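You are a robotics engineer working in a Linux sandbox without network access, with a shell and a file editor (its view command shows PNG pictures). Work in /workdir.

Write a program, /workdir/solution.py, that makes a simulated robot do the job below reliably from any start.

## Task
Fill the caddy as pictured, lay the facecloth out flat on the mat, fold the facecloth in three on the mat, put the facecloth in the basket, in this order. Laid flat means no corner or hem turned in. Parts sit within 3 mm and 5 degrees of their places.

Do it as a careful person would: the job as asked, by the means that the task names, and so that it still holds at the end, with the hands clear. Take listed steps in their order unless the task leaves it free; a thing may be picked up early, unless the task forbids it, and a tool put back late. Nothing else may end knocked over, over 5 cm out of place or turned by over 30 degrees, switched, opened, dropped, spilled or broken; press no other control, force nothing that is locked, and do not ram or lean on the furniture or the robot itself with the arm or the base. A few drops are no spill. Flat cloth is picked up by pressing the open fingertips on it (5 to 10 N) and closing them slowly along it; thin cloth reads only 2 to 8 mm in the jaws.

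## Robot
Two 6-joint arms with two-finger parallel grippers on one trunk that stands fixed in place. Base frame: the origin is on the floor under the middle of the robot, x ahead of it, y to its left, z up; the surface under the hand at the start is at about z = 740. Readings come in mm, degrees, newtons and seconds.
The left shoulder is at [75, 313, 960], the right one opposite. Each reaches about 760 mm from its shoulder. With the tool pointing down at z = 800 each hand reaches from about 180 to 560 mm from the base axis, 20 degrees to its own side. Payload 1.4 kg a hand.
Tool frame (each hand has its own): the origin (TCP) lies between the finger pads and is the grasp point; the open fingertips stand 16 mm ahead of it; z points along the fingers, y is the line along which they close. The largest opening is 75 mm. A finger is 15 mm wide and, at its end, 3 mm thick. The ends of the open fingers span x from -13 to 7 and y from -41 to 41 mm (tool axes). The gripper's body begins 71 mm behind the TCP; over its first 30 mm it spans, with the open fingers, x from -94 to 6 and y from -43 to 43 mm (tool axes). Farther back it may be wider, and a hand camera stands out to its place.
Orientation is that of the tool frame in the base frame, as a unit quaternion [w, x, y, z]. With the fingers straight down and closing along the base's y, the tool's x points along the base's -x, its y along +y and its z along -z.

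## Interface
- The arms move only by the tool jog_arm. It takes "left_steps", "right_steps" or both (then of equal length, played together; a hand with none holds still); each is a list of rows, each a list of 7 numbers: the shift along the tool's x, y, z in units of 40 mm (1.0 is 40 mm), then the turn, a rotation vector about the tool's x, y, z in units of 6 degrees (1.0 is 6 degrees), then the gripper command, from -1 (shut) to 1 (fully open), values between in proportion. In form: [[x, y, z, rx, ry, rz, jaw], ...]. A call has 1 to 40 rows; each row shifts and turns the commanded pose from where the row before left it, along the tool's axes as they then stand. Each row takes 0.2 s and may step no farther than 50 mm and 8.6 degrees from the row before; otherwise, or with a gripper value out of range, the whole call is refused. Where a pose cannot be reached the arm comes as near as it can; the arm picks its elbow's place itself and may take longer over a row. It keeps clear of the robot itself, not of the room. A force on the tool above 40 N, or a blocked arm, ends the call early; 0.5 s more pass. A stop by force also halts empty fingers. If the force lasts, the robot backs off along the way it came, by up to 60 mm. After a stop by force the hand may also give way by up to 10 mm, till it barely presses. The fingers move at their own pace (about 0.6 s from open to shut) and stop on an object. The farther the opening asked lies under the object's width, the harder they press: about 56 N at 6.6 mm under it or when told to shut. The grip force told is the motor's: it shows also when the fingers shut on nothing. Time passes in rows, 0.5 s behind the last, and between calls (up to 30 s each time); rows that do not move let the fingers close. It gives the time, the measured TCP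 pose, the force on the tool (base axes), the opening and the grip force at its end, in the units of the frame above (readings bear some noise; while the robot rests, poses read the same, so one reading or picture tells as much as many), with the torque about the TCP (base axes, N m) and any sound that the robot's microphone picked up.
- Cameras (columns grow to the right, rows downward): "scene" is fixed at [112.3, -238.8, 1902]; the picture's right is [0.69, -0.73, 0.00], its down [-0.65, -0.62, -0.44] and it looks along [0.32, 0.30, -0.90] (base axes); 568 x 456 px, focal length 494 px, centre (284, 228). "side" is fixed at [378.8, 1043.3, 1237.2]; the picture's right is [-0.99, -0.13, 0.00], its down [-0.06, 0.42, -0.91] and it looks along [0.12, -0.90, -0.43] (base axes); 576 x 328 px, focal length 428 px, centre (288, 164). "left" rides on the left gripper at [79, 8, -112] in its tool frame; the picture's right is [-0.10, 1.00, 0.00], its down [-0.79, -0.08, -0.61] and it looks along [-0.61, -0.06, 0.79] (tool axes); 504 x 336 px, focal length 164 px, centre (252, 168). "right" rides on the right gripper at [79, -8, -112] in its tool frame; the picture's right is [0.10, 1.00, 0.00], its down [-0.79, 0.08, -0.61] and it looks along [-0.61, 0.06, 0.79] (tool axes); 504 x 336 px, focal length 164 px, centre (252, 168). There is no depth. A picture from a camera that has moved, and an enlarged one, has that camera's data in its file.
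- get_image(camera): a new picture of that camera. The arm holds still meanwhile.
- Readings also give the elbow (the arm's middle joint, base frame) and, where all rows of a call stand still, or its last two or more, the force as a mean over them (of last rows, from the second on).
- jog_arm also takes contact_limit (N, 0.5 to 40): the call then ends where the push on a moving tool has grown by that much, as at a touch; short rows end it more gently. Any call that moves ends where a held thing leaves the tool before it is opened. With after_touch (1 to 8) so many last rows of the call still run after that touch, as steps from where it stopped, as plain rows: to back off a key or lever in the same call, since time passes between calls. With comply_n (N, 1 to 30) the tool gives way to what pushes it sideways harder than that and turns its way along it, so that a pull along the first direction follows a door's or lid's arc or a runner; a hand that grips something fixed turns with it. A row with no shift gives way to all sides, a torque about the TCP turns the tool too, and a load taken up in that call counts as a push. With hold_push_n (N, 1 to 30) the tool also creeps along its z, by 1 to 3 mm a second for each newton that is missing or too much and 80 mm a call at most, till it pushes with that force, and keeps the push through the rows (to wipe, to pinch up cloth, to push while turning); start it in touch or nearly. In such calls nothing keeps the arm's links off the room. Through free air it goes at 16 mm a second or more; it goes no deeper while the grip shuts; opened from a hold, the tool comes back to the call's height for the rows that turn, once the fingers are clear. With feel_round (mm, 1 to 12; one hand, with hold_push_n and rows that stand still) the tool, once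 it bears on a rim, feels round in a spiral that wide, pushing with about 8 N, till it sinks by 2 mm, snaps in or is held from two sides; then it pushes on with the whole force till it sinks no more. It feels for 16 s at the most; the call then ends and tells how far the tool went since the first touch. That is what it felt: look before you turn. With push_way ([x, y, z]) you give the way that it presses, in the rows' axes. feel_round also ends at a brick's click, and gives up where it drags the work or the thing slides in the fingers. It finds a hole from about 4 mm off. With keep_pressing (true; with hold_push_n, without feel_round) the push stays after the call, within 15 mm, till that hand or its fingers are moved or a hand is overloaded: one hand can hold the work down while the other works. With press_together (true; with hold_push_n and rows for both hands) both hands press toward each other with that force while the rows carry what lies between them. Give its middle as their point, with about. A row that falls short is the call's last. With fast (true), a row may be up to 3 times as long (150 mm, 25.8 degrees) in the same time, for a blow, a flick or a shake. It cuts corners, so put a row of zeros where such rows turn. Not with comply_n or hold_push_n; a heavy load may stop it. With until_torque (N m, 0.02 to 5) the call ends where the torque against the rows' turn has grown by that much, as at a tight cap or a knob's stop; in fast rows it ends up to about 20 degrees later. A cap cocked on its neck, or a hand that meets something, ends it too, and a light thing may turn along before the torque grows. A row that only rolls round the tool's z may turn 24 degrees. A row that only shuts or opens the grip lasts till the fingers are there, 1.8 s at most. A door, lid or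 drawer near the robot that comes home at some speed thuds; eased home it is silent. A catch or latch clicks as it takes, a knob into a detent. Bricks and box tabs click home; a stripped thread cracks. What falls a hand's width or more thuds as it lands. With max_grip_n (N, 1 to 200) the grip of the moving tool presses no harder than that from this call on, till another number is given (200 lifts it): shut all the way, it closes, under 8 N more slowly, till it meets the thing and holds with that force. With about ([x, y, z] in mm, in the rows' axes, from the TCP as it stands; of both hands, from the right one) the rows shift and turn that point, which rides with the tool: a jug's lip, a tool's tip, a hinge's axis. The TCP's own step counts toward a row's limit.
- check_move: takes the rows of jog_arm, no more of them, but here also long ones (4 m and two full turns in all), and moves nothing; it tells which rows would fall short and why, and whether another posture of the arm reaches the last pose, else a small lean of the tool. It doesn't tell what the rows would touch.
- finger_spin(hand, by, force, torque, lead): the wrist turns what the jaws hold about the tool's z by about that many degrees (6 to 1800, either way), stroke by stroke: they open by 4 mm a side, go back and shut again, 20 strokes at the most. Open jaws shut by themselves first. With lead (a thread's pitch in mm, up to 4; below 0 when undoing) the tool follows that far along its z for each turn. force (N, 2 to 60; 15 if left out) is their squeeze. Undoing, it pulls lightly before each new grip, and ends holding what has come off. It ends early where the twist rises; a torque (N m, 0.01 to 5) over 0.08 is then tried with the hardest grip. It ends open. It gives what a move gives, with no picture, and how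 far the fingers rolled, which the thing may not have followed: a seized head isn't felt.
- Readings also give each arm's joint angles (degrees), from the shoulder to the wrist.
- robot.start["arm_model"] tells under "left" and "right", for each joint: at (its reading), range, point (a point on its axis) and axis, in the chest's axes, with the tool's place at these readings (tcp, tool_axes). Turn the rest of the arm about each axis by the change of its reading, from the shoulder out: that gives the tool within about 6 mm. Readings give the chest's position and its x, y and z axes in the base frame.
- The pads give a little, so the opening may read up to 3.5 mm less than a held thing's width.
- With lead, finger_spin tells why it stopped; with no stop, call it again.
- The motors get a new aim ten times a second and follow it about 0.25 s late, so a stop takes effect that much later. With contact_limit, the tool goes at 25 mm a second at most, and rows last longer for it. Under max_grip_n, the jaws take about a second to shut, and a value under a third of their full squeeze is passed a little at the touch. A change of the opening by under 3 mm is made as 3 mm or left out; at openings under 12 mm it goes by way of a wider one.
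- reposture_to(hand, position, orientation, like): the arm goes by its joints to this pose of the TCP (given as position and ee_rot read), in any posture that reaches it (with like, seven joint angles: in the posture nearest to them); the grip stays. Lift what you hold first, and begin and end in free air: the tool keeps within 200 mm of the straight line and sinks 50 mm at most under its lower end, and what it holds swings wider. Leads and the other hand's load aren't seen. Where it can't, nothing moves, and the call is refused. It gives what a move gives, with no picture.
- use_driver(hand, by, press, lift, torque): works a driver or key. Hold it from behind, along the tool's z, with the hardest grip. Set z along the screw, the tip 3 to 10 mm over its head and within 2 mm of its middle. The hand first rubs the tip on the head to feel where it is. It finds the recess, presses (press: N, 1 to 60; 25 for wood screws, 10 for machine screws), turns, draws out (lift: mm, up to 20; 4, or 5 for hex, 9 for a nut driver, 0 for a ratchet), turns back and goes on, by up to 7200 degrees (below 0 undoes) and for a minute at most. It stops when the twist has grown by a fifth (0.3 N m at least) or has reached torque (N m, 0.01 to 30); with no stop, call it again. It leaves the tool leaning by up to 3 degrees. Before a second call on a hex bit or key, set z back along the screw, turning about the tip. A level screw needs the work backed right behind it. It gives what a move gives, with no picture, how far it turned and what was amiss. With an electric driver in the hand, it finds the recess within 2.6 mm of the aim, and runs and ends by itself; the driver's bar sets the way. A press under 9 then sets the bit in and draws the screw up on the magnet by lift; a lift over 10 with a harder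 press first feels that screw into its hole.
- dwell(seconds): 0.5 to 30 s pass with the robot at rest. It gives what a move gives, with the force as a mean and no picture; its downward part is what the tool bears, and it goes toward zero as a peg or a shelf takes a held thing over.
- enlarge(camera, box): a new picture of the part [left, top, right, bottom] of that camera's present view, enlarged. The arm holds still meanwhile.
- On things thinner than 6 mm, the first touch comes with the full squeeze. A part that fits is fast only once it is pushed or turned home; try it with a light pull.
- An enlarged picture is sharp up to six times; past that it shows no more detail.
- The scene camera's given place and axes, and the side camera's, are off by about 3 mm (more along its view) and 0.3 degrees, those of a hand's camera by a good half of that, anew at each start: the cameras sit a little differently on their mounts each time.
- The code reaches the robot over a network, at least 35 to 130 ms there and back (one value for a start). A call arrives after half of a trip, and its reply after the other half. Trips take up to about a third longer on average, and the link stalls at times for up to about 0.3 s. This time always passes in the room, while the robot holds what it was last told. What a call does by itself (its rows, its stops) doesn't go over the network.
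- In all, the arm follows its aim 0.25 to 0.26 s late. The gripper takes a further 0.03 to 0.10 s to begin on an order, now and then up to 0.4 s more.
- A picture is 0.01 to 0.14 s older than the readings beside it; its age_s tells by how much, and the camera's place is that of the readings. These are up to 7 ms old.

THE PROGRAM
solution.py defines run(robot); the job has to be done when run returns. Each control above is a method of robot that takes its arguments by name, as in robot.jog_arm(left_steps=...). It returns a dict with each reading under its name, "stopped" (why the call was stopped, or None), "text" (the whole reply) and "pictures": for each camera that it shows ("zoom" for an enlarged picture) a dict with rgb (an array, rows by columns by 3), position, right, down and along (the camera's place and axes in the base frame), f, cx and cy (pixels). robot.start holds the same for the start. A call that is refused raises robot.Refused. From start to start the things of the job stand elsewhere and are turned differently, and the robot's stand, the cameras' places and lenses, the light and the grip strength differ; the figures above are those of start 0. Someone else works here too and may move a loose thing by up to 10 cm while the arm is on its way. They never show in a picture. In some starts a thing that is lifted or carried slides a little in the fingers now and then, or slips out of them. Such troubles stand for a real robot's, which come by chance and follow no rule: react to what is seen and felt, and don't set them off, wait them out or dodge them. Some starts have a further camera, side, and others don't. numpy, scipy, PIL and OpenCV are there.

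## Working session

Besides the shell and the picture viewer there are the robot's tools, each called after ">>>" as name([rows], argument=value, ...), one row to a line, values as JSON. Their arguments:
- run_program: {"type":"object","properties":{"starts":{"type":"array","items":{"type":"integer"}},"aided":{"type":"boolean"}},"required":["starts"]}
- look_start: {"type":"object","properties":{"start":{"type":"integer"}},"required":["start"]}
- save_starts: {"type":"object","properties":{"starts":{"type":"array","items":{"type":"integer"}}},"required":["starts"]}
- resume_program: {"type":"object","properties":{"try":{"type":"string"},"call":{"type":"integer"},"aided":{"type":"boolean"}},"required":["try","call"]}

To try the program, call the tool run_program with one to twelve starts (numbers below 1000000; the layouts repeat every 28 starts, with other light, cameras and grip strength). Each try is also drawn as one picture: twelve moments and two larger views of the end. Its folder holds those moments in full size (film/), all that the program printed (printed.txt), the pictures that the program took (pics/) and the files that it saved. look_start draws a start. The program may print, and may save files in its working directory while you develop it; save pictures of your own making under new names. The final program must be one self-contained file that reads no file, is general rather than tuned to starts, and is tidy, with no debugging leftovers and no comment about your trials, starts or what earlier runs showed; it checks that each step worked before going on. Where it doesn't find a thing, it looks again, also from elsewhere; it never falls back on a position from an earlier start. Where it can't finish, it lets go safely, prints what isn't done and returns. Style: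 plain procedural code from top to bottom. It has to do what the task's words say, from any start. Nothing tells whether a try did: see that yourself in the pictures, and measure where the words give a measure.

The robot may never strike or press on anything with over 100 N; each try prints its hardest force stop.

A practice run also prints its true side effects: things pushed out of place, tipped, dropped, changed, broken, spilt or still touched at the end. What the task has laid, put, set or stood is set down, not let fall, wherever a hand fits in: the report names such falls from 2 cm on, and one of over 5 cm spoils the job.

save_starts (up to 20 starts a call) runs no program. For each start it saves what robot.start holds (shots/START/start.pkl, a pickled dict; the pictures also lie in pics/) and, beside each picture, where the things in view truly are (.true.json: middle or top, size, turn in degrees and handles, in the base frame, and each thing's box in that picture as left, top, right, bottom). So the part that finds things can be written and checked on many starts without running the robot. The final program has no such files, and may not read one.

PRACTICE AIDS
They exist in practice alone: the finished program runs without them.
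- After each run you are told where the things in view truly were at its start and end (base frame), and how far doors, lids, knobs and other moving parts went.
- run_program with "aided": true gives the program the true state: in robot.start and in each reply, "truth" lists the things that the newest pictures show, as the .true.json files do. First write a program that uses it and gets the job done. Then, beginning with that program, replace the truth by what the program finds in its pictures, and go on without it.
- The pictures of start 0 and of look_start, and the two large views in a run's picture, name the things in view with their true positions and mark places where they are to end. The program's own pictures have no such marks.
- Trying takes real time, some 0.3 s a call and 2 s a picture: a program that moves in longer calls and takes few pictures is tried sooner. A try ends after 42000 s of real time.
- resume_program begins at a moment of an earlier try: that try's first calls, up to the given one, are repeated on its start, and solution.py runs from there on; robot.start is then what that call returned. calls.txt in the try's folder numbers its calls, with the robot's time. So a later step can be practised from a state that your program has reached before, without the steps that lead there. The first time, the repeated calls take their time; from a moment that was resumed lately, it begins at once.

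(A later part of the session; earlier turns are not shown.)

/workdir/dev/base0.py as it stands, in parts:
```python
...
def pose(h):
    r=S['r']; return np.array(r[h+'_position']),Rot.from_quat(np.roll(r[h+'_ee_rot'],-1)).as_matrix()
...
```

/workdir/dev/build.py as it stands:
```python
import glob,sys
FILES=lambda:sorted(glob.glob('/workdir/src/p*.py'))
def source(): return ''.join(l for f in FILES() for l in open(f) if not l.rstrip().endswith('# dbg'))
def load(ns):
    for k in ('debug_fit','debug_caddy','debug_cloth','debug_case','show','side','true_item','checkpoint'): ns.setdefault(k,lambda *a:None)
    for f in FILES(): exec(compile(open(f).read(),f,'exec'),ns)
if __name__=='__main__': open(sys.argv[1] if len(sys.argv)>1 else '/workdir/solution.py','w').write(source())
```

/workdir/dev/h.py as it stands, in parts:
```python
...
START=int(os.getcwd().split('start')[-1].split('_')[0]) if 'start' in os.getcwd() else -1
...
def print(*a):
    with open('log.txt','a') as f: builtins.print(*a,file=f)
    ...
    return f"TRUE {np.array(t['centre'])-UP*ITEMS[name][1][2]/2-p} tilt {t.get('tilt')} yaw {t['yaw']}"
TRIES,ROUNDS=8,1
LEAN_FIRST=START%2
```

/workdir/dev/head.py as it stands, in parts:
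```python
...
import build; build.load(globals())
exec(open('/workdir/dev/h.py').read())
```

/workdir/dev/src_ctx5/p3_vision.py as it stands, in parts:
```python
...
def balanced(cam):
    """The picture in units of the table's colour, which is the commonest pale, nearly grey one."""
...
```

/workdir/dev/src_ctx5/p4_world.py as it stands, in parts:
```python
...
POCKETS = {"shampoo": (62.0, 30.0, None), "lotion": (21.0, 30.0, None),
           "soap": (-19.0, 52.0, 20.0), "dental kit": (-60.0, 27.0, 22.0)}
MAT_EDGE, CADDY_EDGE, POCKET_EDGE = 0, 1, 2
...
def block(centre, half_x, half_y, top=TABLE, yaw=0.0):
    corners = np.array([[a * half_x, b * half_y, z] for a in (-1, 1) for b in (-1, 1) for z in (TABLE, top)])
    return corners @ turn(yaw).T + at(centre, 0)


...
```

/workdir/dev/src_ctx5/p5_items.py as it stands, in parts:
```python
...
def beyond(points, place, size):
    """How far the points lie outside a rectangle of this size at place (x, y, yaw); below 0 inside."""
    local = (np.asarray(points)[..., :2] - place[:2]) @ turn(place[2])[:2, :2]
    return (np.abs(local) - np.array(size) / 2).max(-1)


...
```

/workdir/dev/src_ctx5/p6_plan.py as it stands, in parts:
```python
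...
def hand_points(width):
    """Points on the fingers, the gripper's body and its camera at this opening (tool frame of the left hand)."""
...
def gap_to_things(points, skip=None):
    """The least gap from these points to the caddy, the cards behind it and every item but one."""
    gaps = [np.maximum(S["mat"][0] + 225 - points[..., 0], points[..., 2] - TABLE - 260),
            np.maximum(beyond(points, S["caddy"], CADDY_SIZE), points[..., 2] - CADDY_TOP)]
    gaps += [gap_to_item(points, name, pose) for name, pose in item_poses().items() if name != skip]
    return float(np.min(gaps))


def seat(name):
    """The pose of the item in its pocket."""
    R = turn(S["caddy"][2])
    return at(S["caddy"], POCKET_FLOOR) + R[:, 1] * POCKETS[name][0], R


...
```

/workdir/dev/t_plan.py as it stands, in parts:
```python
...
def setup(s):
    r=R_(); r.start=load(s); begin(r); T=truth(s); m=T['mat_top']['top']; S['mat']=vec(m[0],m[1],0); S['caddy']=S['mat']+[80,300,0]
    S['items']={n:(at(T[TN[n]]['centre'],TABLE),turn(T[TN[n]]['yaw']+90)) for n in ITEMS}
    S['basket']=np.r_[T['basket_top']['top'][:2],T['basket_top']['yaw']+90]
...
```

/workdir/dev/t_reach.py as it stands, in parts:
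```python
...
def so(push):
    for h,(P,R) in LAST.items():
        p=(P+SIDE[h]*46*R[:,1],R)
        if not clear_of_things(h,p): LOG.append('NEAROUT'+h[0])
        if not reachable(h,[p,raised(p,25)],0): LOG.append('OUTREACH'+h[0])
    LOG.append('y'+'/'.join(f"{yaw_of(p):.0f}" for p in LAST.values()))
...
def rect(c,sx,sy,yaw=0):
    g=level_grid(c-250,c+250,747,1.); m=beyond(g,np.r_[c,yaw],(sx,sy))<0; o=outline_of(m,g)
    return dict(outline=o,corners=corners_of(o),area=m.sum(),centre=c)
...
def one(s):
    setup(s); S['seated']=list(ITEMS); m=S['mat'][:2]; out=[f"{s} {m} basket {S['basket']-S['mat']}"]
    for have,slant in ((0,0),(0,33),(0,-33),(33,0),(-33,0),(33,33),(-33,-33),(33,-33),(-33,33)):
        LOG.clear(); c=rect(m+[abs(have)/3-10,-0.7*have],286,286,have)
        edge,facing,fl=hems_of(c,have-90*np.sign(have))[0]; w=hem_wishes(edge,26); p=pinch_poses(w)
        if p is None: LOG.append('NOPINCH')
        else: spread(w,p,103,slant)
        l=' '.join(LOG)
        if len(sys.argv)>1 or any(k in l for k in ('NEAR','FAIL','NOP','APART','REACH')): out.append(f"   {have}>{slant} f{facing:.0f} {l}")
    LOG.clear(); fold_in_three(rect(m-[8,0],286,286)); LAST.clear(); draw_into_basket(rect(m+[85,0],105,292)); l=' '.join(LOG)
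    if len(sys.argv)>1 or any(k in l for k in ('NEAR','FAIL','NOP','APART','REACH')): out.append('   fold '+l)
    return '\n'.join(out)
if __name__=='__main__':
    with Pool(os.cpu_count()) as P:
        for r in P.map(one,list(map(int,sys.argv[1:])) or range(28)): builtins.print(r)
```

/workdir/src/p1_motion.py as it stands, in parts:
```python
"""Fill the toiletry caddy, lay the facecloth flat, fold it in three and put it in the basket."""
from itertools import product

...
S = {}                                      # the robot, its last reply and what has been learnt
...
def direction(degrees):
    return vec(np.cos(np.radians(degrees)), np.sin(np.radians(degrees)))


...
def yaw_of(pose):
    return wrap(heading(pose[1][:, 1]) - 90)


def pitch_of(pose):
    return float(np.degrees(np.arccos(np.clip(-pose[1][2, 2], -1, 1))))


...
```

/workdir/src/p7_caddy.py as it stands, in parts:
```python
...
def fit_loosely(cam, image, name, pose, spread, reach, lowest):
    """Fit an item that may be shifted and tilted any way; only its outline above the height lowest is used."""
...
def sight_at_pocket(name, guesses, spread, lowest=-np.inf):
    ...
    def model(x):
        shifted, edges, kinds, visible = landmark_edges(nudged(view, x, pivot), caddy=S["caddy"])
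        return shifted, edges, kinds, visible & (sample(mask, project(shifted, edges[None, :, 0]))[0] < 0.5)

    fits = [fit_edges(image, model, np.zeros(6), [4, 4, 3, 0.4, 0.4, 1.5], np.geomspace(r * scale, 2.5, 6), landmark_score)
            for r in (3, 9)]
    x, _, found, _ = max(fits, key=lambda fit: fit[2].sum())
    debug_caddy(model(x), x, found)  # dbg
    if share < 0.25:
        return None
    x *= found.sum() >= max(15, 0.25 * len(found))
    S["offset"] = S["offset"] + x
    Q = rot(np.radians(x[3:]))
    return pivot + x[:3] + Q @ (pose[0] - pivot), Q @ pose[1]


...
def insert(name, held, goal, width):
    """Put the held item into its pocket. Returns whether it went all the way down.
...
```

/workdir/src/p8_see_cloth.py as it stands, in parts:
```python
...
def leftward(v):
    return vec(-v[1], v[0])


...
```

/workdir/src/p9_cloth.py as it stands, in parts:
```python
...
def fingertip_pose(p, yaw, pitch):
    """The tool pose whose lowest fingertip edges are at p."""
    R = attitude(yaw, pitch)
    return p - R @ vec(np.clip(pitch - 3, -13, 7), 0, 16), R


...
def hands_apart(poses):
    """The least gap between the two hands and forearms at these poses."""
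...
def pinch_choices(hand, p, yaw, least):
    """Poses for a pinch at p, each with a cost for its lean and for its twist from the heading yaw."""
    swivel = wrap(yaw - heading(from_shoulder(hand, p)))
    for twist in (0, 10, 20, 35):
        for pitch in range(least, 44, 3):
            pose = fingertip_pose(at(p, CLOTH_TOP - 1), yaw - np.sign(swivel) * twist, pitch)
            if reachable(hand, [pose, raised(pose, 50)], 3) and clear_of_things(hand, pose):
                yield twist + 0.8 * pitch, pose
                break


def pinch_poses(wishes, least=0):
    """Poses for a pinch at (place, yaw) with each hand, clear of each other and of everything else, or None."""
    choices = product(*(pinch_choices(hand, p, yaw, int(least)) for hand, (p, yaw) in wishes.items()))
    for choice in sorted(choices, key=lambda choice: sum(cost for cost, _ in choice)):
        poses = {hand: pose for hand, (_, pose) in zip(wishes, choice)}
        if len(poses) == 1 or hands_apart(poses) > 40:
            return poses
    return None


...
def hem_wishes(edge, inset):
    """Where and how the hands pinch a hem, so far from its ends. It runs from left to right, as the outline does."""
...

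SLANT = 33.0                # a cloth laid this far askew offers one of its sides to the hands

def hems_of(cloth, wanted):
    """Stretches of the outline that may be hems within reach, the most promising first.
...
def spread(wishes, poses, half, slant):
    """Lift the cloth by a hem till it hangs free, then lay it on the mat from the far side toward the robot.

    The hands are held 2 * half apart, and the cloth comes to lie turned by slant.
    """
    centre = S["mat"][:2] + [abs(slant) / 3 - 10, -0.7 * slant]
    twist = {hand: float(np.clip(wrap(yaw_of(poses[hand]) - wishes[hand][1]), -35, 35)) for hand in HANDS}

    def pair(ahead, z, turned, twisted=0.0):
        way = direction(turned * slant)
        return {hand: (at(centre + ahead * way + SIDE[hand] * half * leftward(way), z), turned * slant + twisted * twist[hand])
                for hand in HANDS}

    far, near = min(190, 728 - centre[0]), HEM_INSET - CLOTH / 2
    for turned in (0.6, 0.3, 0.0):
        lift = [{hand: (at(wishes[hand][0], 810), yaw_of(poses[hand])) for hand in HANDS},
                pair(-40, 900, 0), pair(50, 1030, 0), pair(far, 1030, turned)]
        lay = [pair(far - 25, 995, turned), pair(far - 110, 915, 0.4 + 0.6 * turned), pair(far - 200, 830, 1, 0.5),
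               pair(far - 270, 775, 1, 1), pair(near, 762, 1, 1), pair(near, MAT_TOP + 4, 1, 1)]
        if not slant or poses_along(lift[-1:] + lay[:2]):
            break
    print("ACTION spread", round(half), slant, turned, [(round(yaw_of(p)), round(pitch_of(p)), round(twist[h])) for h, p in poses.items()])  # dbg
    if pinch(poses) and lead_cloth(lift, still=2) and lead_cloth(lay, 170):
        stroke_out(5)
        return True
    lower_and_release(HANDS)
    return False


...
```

```bash
cd /workdir && sed -i 's/os.cpu_count()/2/' dev/t_reach.py && time OMP_NUM_THREADS=1 python3 dev/t_reach.py 0 1 4 9 | cut -c1-200
```

```text
0 [470.  60.] basket [ 110. -365.    3.]
   0>0 f-0 t0.6 tw0/0 P0/0 [0/0 0/0 24/33 48/57] [39/48 15/24 0/0 0/0 0/0 0/0] y0/0
   0>33 f-0 t0.6 tw0/0 P0/0 [0/0 0/0 27/33 42/66] [33/57 6/36 0/12 0/0 0/0 0/0] y33/33
   0>-33 f-0 t0.6 tw0/0 P0/0 [0/0 0/6 24/36 57/48] [48/39 27/18 0/0 0/0 0/0 0/0] NEAROUTl y-33/-33
   33>0 f-57 t0.6 tw0/0 P0/0 [0/0 0/0 24/33 48/57] [39/48 15/24 0/0 0/0 0/0 0/0] y0/0
   -33>0 f57 t0.6 tw0/0 P0/3 [0/3 0/0 24/33 48/57] [39/48 15/24 0/0 0/0 0/0 0/0] y0/0
   33>33 f-57 t0.6 tw0/0 P0/0 [0/0 0/0 27/33 42/66] [33/57 6/36 0/12 0/0 0/0 0/0] y33/33
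   -33>-33 f57 t0.6 tw0/0 P0/3 [0/3 0/6 24/36 57/48] [48/39 27/18 0/0 0/0 0/0 0/0] NEAROUTl y-33/-33
   33>-33 f-57 t0.6 tw0/0 P0/0 [0/0 0/6 24/36 57/48] [48/39 27/18 0/0 0/0 0/0 0/0] NEAROUTl y-33/-33
   -33>33 f57 t0.6 tw0/0 P0/3 [0/3 0/0 27/33 42/66] [33/57 6/36 0/12 0/0 0/0 0/0] y33/33
   fold P12/12 [0/0 0/9] [15/24 3/15 0/12] y-0/-0 z754 P19 [18 15 12 15 15]
1 [570. -40.] basket [ 118. -401.    1.]
   0>0 f-0 t0.6 tw0/0 P0/0 [0/0 18/12 48/42 69/66] [60/57 36/33 15/6 0/0 0/0 0/0] y0/0
   0>33 f-0 t0.6 tw0/0 P0/0 [0/0 24/12 51/45 60/72] [51/63 30/39 12/18 0/0 0/0 0/0] y33/33
   0>-33 f-0 t0.3 tw0/0 P0/0 [0/0 18/15 48/45 75/60] [63/51 42/27 24/0 6/0 0/0 0/0] NEAROUTl OUTREACHl y-33/-33
   33>0 f-57 t0.6 tw0/0 P27/0 [24/0 18/12 48/42 69/66] [60/57 36/33 15/6 0/0 0/0 0/0] y0/0
   -33>0 f57 t0.6 tw0/0 P0/21 [0/21 18/12 48/42 69/66] [60/57 36/33 15/6 0/0 0/0 0/0] y0/0
   33>33 f-57 t0.6 tw0/0 P27/0 [24/0 24/12 51/45 60/72] [51/63 30/39 12/18 0/0 0/0 0/0] y33/33
   -33>-33 f57 t0.3 tw0/0 P0/21 [0/21 18/15 48/45 75/60] [63/51 42/27 24/0 6/0 0/0 0/0] NEAROUTl OUTREACHl y-33/-33
   33>-33 f-57 t0.3 tw0/0 P27/0 [24/0 18/15 48/45 75/60] [63/51 42/27 24/0 6/0 0/0 0/0] NEAROUTl OUTREACHl y-33/-33
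   -33>33 f57 t0.6 tw0/0 P0/21 [0/21 24/12 51/45 60/72] [51/63 30/39 12/18 0/0 0/0 0/0] y33/33
   fold P24/24 [0/0 27/21] [42/36 33/27 30/24] y-0/-0 z754 P34 [30 36 39 45 45]
4 [420.  10.] basket [ 118. -382.    9.]
   0>0 f-0 t0.6 tw0/0 P0/0 [0/0 0/0 21/24 42/45] [33/36 9/12 0/0 0/0 0/0 0/0] y0/0
   0>33 f-0 t0.6 tw0/0 P0/0 [0/0 0/0 24/21 36/54] [27/45 0/21 0/0 0/0 0/0 0/0] NEAROUTr y33/33
   0>-33 f-0 t0.6 tw0/0 P0/0 [0/0 0/0 21/24 51/36] [42/27 21/0 0/0 0/0 0/0 0/0] NEARl0 NEAROUTl y-33/-33
   33>0 f-57 t0.6 tw0/0 P0/0 [0/0 0/0 21/24 42/45] [33/36 9/12 0/0 0/0 0/0 0/0] y0/0
   -33>0 f57 t0.6 tw0/0 P0/0 [0/0 0/0 21/24 42/45] [33/36 9/12 0/0 0/0 0/0 0/0] y0/0
   33>33 f-57 t0.6 tw0/0 P0/0 [0/0 0/0 24/21 36/54] [27/45 0/21 0/0 0/0 0/0 0/0] NEAROUTr y33/33
   -33>-33 f57 t0.6 tw0/0 P0/0 [0/0 0/0 21/24 51/36] [42/27 21/0 0/0 0/0 0/0 0/0] NEARl0 NEAROUTl y-33/-33
   33>-33 f-57 t0.6 tw0/0 P0/0 [0/0 0/0 21/24 51/36] [42/27 21/0 0/0 0/0 0/0 0/0] NEARl0 NEAROUTl y-33/-33
   -33>33 f57 t0.6 tw0/0 P0/0 [0/0 0/0 24/21 36/54] [27/45 0/21 0/0 0/0 0/0 0/0] NEAROUTr y33/33
   fold P0/0 [0/0 0/0] [6/6 0/0 0/0] y-0/-0 z754 P7 [0 0 3 9 12] NEARr2 NEARr3 NEARr4
9 [470. 110.] basket [ 123. -410.   10.]
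   0>0 f-0 t0.6 tw0/0 P0/0 [0/0 0/6 24/39 48/60] [39/51 12/30 0/6 0/0 0/0 0/0] y0/0
   0>33 f-0 t0.6 tw0/0 P0/0 [0/0 0/6 24/36 39/72] [33/63 3/39 0/18 0/0 0/0 0/0] y33/33
   0>-33 f-0 t0.6 tw0/0 P0/0 [0/0 0/12 24/42 54/51] [48/45 24/24 0/0 0/0 0/0 0/0] NEAROUTl y-33/-33
   33>0 f-57 t0.6 tw0/0 P0/0 [0/0 0/6 24/39 48/60] [39/51 12/30 0/6 0/0 0/0 0/0] y0/0
   -33>0 f57 t0.6 tw0/0 P0/9 [0/9 0/6 24/39 48/60] [39/51 12/30 0/6 0/0 0/0 0/0] y0/0
   33>33 f-57 t0.6 tw0/0 P0/0 [0/0 0/6 24/36 39/72] [33/63 3/39 0/18 0/0 0/0 0/0] y33/33
   -33>-33 f57 t0.6 tw0/0 P0/9 [0/9 0/12 24/42 54/51] [48/45 24/24 0/0 0/0 0/0 0/0] NEAROUTl y-33/-33
   33>-33 f-57 t0.6 tw0/0 P0/0 [0/0 0/12 24/42 54/51] [48/45 24/24 0/0 0/0 0/0 0/0] NEAROUTl y-33/-33
   -33>33 f57 t0.6 tw0/0 P0/9 [0/9 0/6 24/36 39/72] [33/63 3/39 0/18 0/0 0/0 0/0] y33/33
   fold P18/18 [0/0 0/15] [12/27 0/21 0/18] y-0/-0 z754 P25 [24 15 15 18 21] NEARr3 NEARr4
real	0m55.854s
user	1m33.998s
sys	0m0.329s
```

```bash
cd /workdir && cat > /tmp/t.py <<'EOF'
import sys; sys.path.insert(0,'/workdir/dev')
from t_plan import *
import builtins
def gaps(hand,pose,w):
    points=hand_points(w)*[1,SIDE[hand],1]@pose[1].T+pose[0]
    to_rim=np.maximum(np.abs(beyond(points,S["basket"],BASKET_SIZE)+2),points[:,2]-BASKET_TOP)
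    return min(gap_to_things(points),to_rim.min())
for sl,k,dx in ((33,0.7,1),(30,0.7,0),(30,0.5,0),(30,0.3,0),(28,0.5,-5)):
  for sh,w in ((36,60),(21,40),(10,40)):
    res={}
    for s in range(28):
        setup(s); S['seated']=list(ITEMS)
        for sg,hand in ((1,'right'),(-1,'left')):
            slant=sg*sl; c=S['mat'][:2]+[dx,-k*slant]; way=direction(slant)
            g=min(gaps(hand,fingertip_pose(at(c-128*way+SIDE[hand]*(103+sh)*leftward(way),746),slant+tw,0),w) for tw in (-20,0,20))
            res.setdefault(hand,[]).append(g)
    builtins.print(sl,k,sh,{h:(round(min(v)),round(np.median(v))) for h,v in res.items()})
B=[]
for s in range(28):
    setup(s); b=S['basket']; B.append((block(b,75,170,yaw=b[2])[::2,:2]-S['mat'][:2])[[1,3]].ravel())
builtins.print(np.array(B).min(0),np.array(B).max(0))
EOF
python3 /tmp/t.py
```

```text
33 0.7 36 {'right': (1, 22), 'left': (-2, -2)}
33 0.7 21 {'right': (4, 35), 'left': (5, 5)}
33 0.7 10 {'right': (10, 36), 'left': (11, 11)}
30 0.7 36 {'right': (4, 24), 'left': (10, 10)}
30 0.7 21 {'right': (14, 36), 'left': (17, 17)}
30 0.7 10 {'right': (14, 36), 'left': (23, 23)}
30 0.5 36 {'right': (4, 26), 'left': (10, 10)}
30 0.5 21 {'right': (14, 36), 'left': (17, 17)}
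30 0.5 10 {'right': (16, 36), 'left': (23, 23)}
30 0.3 36 {'right': (4, 29), 'left': (10, 10)}
30 0.3 21 {'right': (14, 36), 'left': (17, 17)}
30 0.3 10 {'right': (21, 38), 'left': (23, 23)}
28 0.5 36 {'right': (9, 32), 'left': (22, 22)}
28 0.5 21 {'right': (19, 37), 'left': (30, 30)}
28 0.5 10 {'right': (24, 43), 'left': (35, 35)}
[   0. -273.  150. -260.] [  70. -191.  220. -191.]
```

```bash
cd /workdir && sed -i 's/^SLANT = 33.0 /SLANT = 28.0 /; s|\[abs(slant) / 3 - 10, -0.7 \* slant\]|[abs(slant) / 5 - 10, -0.6 * slant]|' src/p9_cloth.py && sed -i 's/33/28/g; s|abs(have)/3-10,-0.7\*have|abs(have)/5-10,-0.6*have|; s/,(28,28),(-28,-28),(28,-28),(-28,28)//; s/SIDE\[h\]\*46/SIDE[h]*38/' dev/t_reach.py && time OMP_NUM_THREADS=1 python3 dev/t_reach.py | cut -c1-200 | grep -B1 "^   " | grep -v "^--" | grep -v fold | grep -B1 "^   " | grep -v "^--"
```

```text
25 [520. 110.] basket [  98. -418.   -8.]
   28>0 f-62 NOPINCH
real	2m51.303s
user	5m4.975s
sys	0m1.106s
```

```bash
cd /workdir && cat > /tmp/t.py <<'EOF'
import sys; sys.path.insert(0,'/workdir/dev')
from t_reach import *
for s in (25,9,11,19,1,4):
  setup(s); S['seated']=list(ITEMS); m=S['mat'][:2]
  for have in (28,-28):
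    c=rect(m+[abs(have)/5-10,-0.6*have],286,286,have)
    edge,facing,fl=hems_of(c,have-90*np.sign(have))[0]; w=hem_wishes(edge,26)
    ch={h:list(pinch_choices(h,*w[h],0)) for h in w}
    builtins.print(s,have,{h:(w[h][0],[(round(yaw_of(p)),round(pitch_of(p))) for _,p in ch[h]]) for h in w},[round(hands_apart({'left':a[1],'right':b[1]})) for a in ch['left'] for b in ch['right']])
EOF
python3 /tmp/t.py
```

```text
25 28 {'left': (array([559., 259.]), [(-62, 3), (-52, 3), (-42, 6), (-27, 6)]), 'right': (array([353., 149.]), [])} []
25 -28 {'left': (array([354.,  70.]), [(62, 0), (52, 0), (42, 0), (27, 0)]), 'right': (array([559., -39.]), [(62, 24), (52, 21), (42, 21), (27, 21)])} [122, 117, 111, 107, 110, 119, 112, 105, 95, 105, 108, 99, 80, 86, 87, 81]
9 28 {'left': (array([509., 259.]), [(-62, 0), (-52, 0), (-42, 0), (-27, 0)]), 'right': (array([303., 149.]), [(-52, 0), (-42, 0), (-27, 0)])} [64, 58, 48, 67, 61, 51, 69, 64, 55, 73, 68, 59]
9 -28 {'left': (array([304.,  70.]), [(62, 0), (52, 0), (42, 0), (27, 0)]), 'right': (array([509., -39.]), [(62, 12), (52, 12), (42, 12), (27, 12)])} [122, 118, 116, 117, 108, 118, 115, 113, 96, 104, 108, 103, 81, 86, 86, 82]
11 28 {'left': (array([559., 209.]), [(-62, 6), (-52, 6), (-42, 9), (-27, 9)]), 'right': (array([353.,  99.]), [(-62, 0), (-52, 0), (-42, 0), (-27, 0)])} [74, 68, 62, 53, 76, 70, 64, 54, 82, 77, 71, 61, 85, 80, 74, 64]
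11 -28 {'left': (array([354.,  20.]), [(62, 0), (52, 0), (42, 0), (27, 0)]), 'right': (array([559., -89.]), [(62, 18), (52, 18), (42, 18), (27, 18)])} [119, 117, 112, 110, 108, 114, 113, 108, 95, 105, 107, 100, 81, 86, 87, 80]
19 28 {'left': (array([609., 159.]), [(-62, 27), (-52, 24), (-42, 24), (-27, 21)]), 'right': (array([403.,  49.]), [(-62, 0), (-52, 0), (-42, 0), (-27, 0)])} [115, 112, 97, 81, 107, 104, 99, 88, 105, 102, 97, 87, 97, 94, 89, 79]
19 -28 {'left': (array([404., -30.]), [(62, 0), (52, 0), (42, 0), (27, 0)]), 'right': (array([ 609., -139.]), [(62, 27), (52, 27), (42, 24), (27, 24)])} [118, 116, 108, 104, 111, 113, 105, 101, 96, 104, 100, 95, 80, 86, 87, 80]
1 28 {'left': (array([609., 109.]), [(-62, 30), (-52, 27), (-42, 27), (-27, 27)]), 'right': (array([403.,  -1.]), [(-62, 0), (-52, 0), (-42, 0), (-27, 0)])} [123, 113, 98, 81, 118, 118, 105, 87, 110, 112, 108, 88, 102, 102, 98, 81]
1 -28 {'left': (array([404., -80.]), [(62, 0), (52, 0), (42, 0), (27, 3)]), 'right': (array([ 609., -189.]), [(62, 27), (52, 24), (42, 21), (27, 21)])} [110, 102, 95, 92, 106, 98, 91, 88, 96, 92, 85, 82, 82, 82, 75, 72]
4 28 {'left': (array([459., 159.]), [(-62, 0), (-52, 0), (-42, 0), (-27, 0)]), 'right': (array([253.,  49.]), [(-52, 0), (-42, 0), (-27, 0)])} [98, 92, 81, 101, 95, 85, 105, 99, 88, 112, 106, 86]
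4 -28 {'left': (array([254., -30.]), [(52, 0), (42, 0), (27, 0)]), 'right': (array([ 459., -139.]), [(62, 0), (52, 0), (42, 0), (27, 0)])} [100, 104, 108, 115, 93, 98, 102, 107, 80, 85, 87, 85]
```

```bash
cd /workdir && python3 - <<'EOF'
p='src/p9_cloth.py'; s=open(p).read()
s=s.replace("for twist in (0, 10, 20, 35):","for twist in (0, 10, 20, 35, 50, 70):")
s=s.replace("product(*(pinch_choices(hand, p, yaw, int(least)) for","product(*(islice(pinch_choices(hand, p, yaw, int(least)), 3) for")
open(p,'w').write(s)
p='src/p1_motion.py'; s=open(p).read()
s=s.replace("import product","import islice, product"); open(p,'w').write(s)
EOF
OMP_NUM_THREADS=1 python3 dev/t_reach.py 25 1 | cut -c1-200
cat > dev/t_neg2.py <<'EOF'
import sys,os; sys.path.insert(0,'/workdir/dev')
from lib import *
import build; build.load(globals())
rows={}
for f in sorted(glob.glob('runs/016_start*/s*_held.pkl')):
    D=pickle.load(open(f,'rb')); n=D['name']
    if D.get('case') is None or D['case'][2]<0 or n=='dental kit': continue
    S.update(caddy=D['caddy'],mat=D['mat'],items=D['items'],seated=D['seated']); cam=D['cam']; im=balanced(cam)
    m=list(ITEMS)[list(ITEMS).index(n)+1]
    sh=[fit_loosely(cam,im,m,seat(m),np.array([1.5,1.5,2,2,2,2])*s,4*s,CADDY_TOP+2)[1] for s in (1,2,4)]
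    rows.setdefault(m,[]).append(round(max(sh),2))
print(rows)
EOF
python3 dev/t_neg2.py
```

```text
25 [520. 110.] basket [  98. -418.   -8.]
   0>0 f-0 t0.6 tw0/0 P0/0 [0/0 0/18 30/45 57/69] [48/60 24/39 0/18 0/0 0/0 0/0] y0/0
   0>28 f-0 t0.3 tw0/0 P0/0 [0/0 0/15 33/45 54/75] [45/66 18/45 0/27 0/6 0/0 0/0] y28/28
   0>-28 f-0 t0.6 tw0/0 P0/0 [0/0 0/21 33/48 63/60] [54/54 33/33 9/15 0/0 0/0 0/0] y-28/-28
   28>0 f-62 t0.6 tw20/35 P6/21 [6/18 0/18 30/45 57/69] [48/60 24/39 0/18 0/0 0/0 0/0] y20/35
   -28>0 f62 t0.6 tw0/0 P0/24 [0/21 0/18 30/45 57/69] [48/60 24/39 0/18 0/0 0/0 0/0] y0/0
   fold P24/24 [0/0 6/24] [21/39 12/30 9/27] y-0/8 z754 P34 [33 30 21 18 18]
1 [570. -40.] basket [ 118. -401.    1.]
   0>0 f-0 t0.6 tw0/0 P0/0 [0/0 18/12 48/42 69/66] [60/57 36/33 15/6 0/0 0/0 0/0] y0/0
   0>28 f-0 t0.6 tw0/0 P0/0 [0/0 21/12 51/42 60/72] [54/63 30/39 9/18 0/0 0/0 0/0] y28/28
   0>-28 f-0 t0.6 tw0/0 P0/0 [0/0 18/15 48/45 78/57] [69/48 45/24 24/0 3/0 0/0 0/0] y-28/-28
   28>0 f-62 t0.6 tw0/0 P30/0 [27/0 18/12 48/42 69/66] [60/57 36/33 15/6 0/0 0/0 0/0] y0/0
   -28>0 f62 t0.6 tw0/0 P0/27 [0/24 18/12 48/42 69/66] [60/57 36/33 15/6 0/0 0/0 0/0] y0/0
   fold P24/24 [0/0 27/21] [42/36 33/27 30/24] y-0/-0 z754 P34 [30 36 39 45 45]
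{'lotion': [0.19, 0.12, 0.35, 0.27, 0.23, 0.16, 0.23, 0.12, 0.23, 0.31, 0.23, 0.12], 'soap': [0.0, 0.0, 0.0, 0.0, 0.0, 0.0, 0.0, 0.0, 0.0, 0.0, 0.0, 0.0], 'dental kit': [0.0, 0.0, 0.0, 0.0, 0.0, 0.0, 0.0, 0.0, 0.0, 0.0, 0.0, 0.0, 0.0, 0.0, 0.0, 0.0, 0.0, 0.0, 0.0, 0.02, 0.0, 0.0]}
```

```bash
cd /workdir && grep -h "^held [0-9]* lotion" runs/016_start*/log.txt | awk '{print $NF}' | sort -n | head -8 | tr '\n' ' '
python3 - <<'EOF'
p='src/p7_caddy.py'; s=open(p).read()
s=s.replace("    if share < 0.25:\n","    if share < (0.42 if ITEMS[name][0] == WHITE else 0.25):\n"); open(p,'w').write(s)
p='dev/h.py'; s=open(p).read()
s=s.replace("TRIES,ROUNDS=8,1\nLEAN_FIRST=START%2\n","TRIES,ROUNDS=9,1\n"); open(p,'w').write(s)
EOF
cat > dev/lint.py <<'EOF'
import ast,sys,builtins; sys.path.insert(0,'/workdir/dev')
import build
src=build.source(); tree=ast.parse(src)
top=set()
for n in tree.body:
    if isinstance(n,ast.FunctionDef): top.add(n.name)
    elif isinstance(n,(ast.Import,ast.ImportFrom)): top|={(a.asname or a.name).split('.')[0] for a in n.names}
    else: top|={x.id for x in ast.walk(n) if isinstance(x,ast.Name) and isinstance(x.ctx,ast.Store) and isinstance(n,ast.Assign) and any(x in list(ast.walk(t)) for t in n.targets)}
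used={x.id for x in ast.walk(tree) if isinstance(x,ast.Name) and isinstance(x.ctx,ast.Load)}
print('unused globals',sorted(top-used))
for f in [n for n in tree.body if isinstance(n,ast.FunctionDef)]:
    loc={x.id for x in ast.walk(f) if isinstance(x,ast.Name) and isinstance(x.ctx,ast.Store)}|{a.arg for x in ast.walk(f) if isinstance(x,ast.arguments) for a in x.args+x.kwonlyargs+[y for y in (x.vararg,x.kwarg) if y]}|{x.name for x in ast.walk(f) if isinstance(x,(ast.FunctionDef,ast.ExceptHandler)) and x is not f}
    ld={x.id for x in ast.walk(f) if isinstance(x,ast.Name) and isinstance(x.ctx,ast.Load)}
    und=ld-loc-top-set(dir(builtins)); un=loc-ld-{'_',None,f.name}; sh=(loc&top)
    if und or un or sh: print(f.name,'undefined',und or '','unused',un or '','shadows',sh or '')
print(len(src.splitlines()),'lines; longest',max(map(len,src.splitlines())))
EOF
python3 dev/lint.py; cat dev/head.py > solution.py
```

```text
0.47 0.61 0.62 0.64 0.64 0.64 0.66 0.67 unused globals ['least_squares']
fit_edges undefined  unused  shadows {'spread'}
landmark_score undefined  unused  shadows {'rise'}
guess_caddy undefined  unused  shadows {'middle'}
item_edges undefined  unused {'chosen'} shadows 
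fit_loosely undefined  unused  shadows {'spread'}
shadow_mask undefined  unused  shadows {'spread'}
sight_at_pocket undefined  unused  shadows {'spread'}
insert undefined  unused  shadows {'forward'}
outline_of undefined  unused  shadows {'run'}
hems_of undefined  unused  shadows {'run'}
lay_flat undefined {'TRIES'} unused  shadows 
do_job undefined {'ROUNDS'} unused  shadows 
1933 lines; longest 134
```

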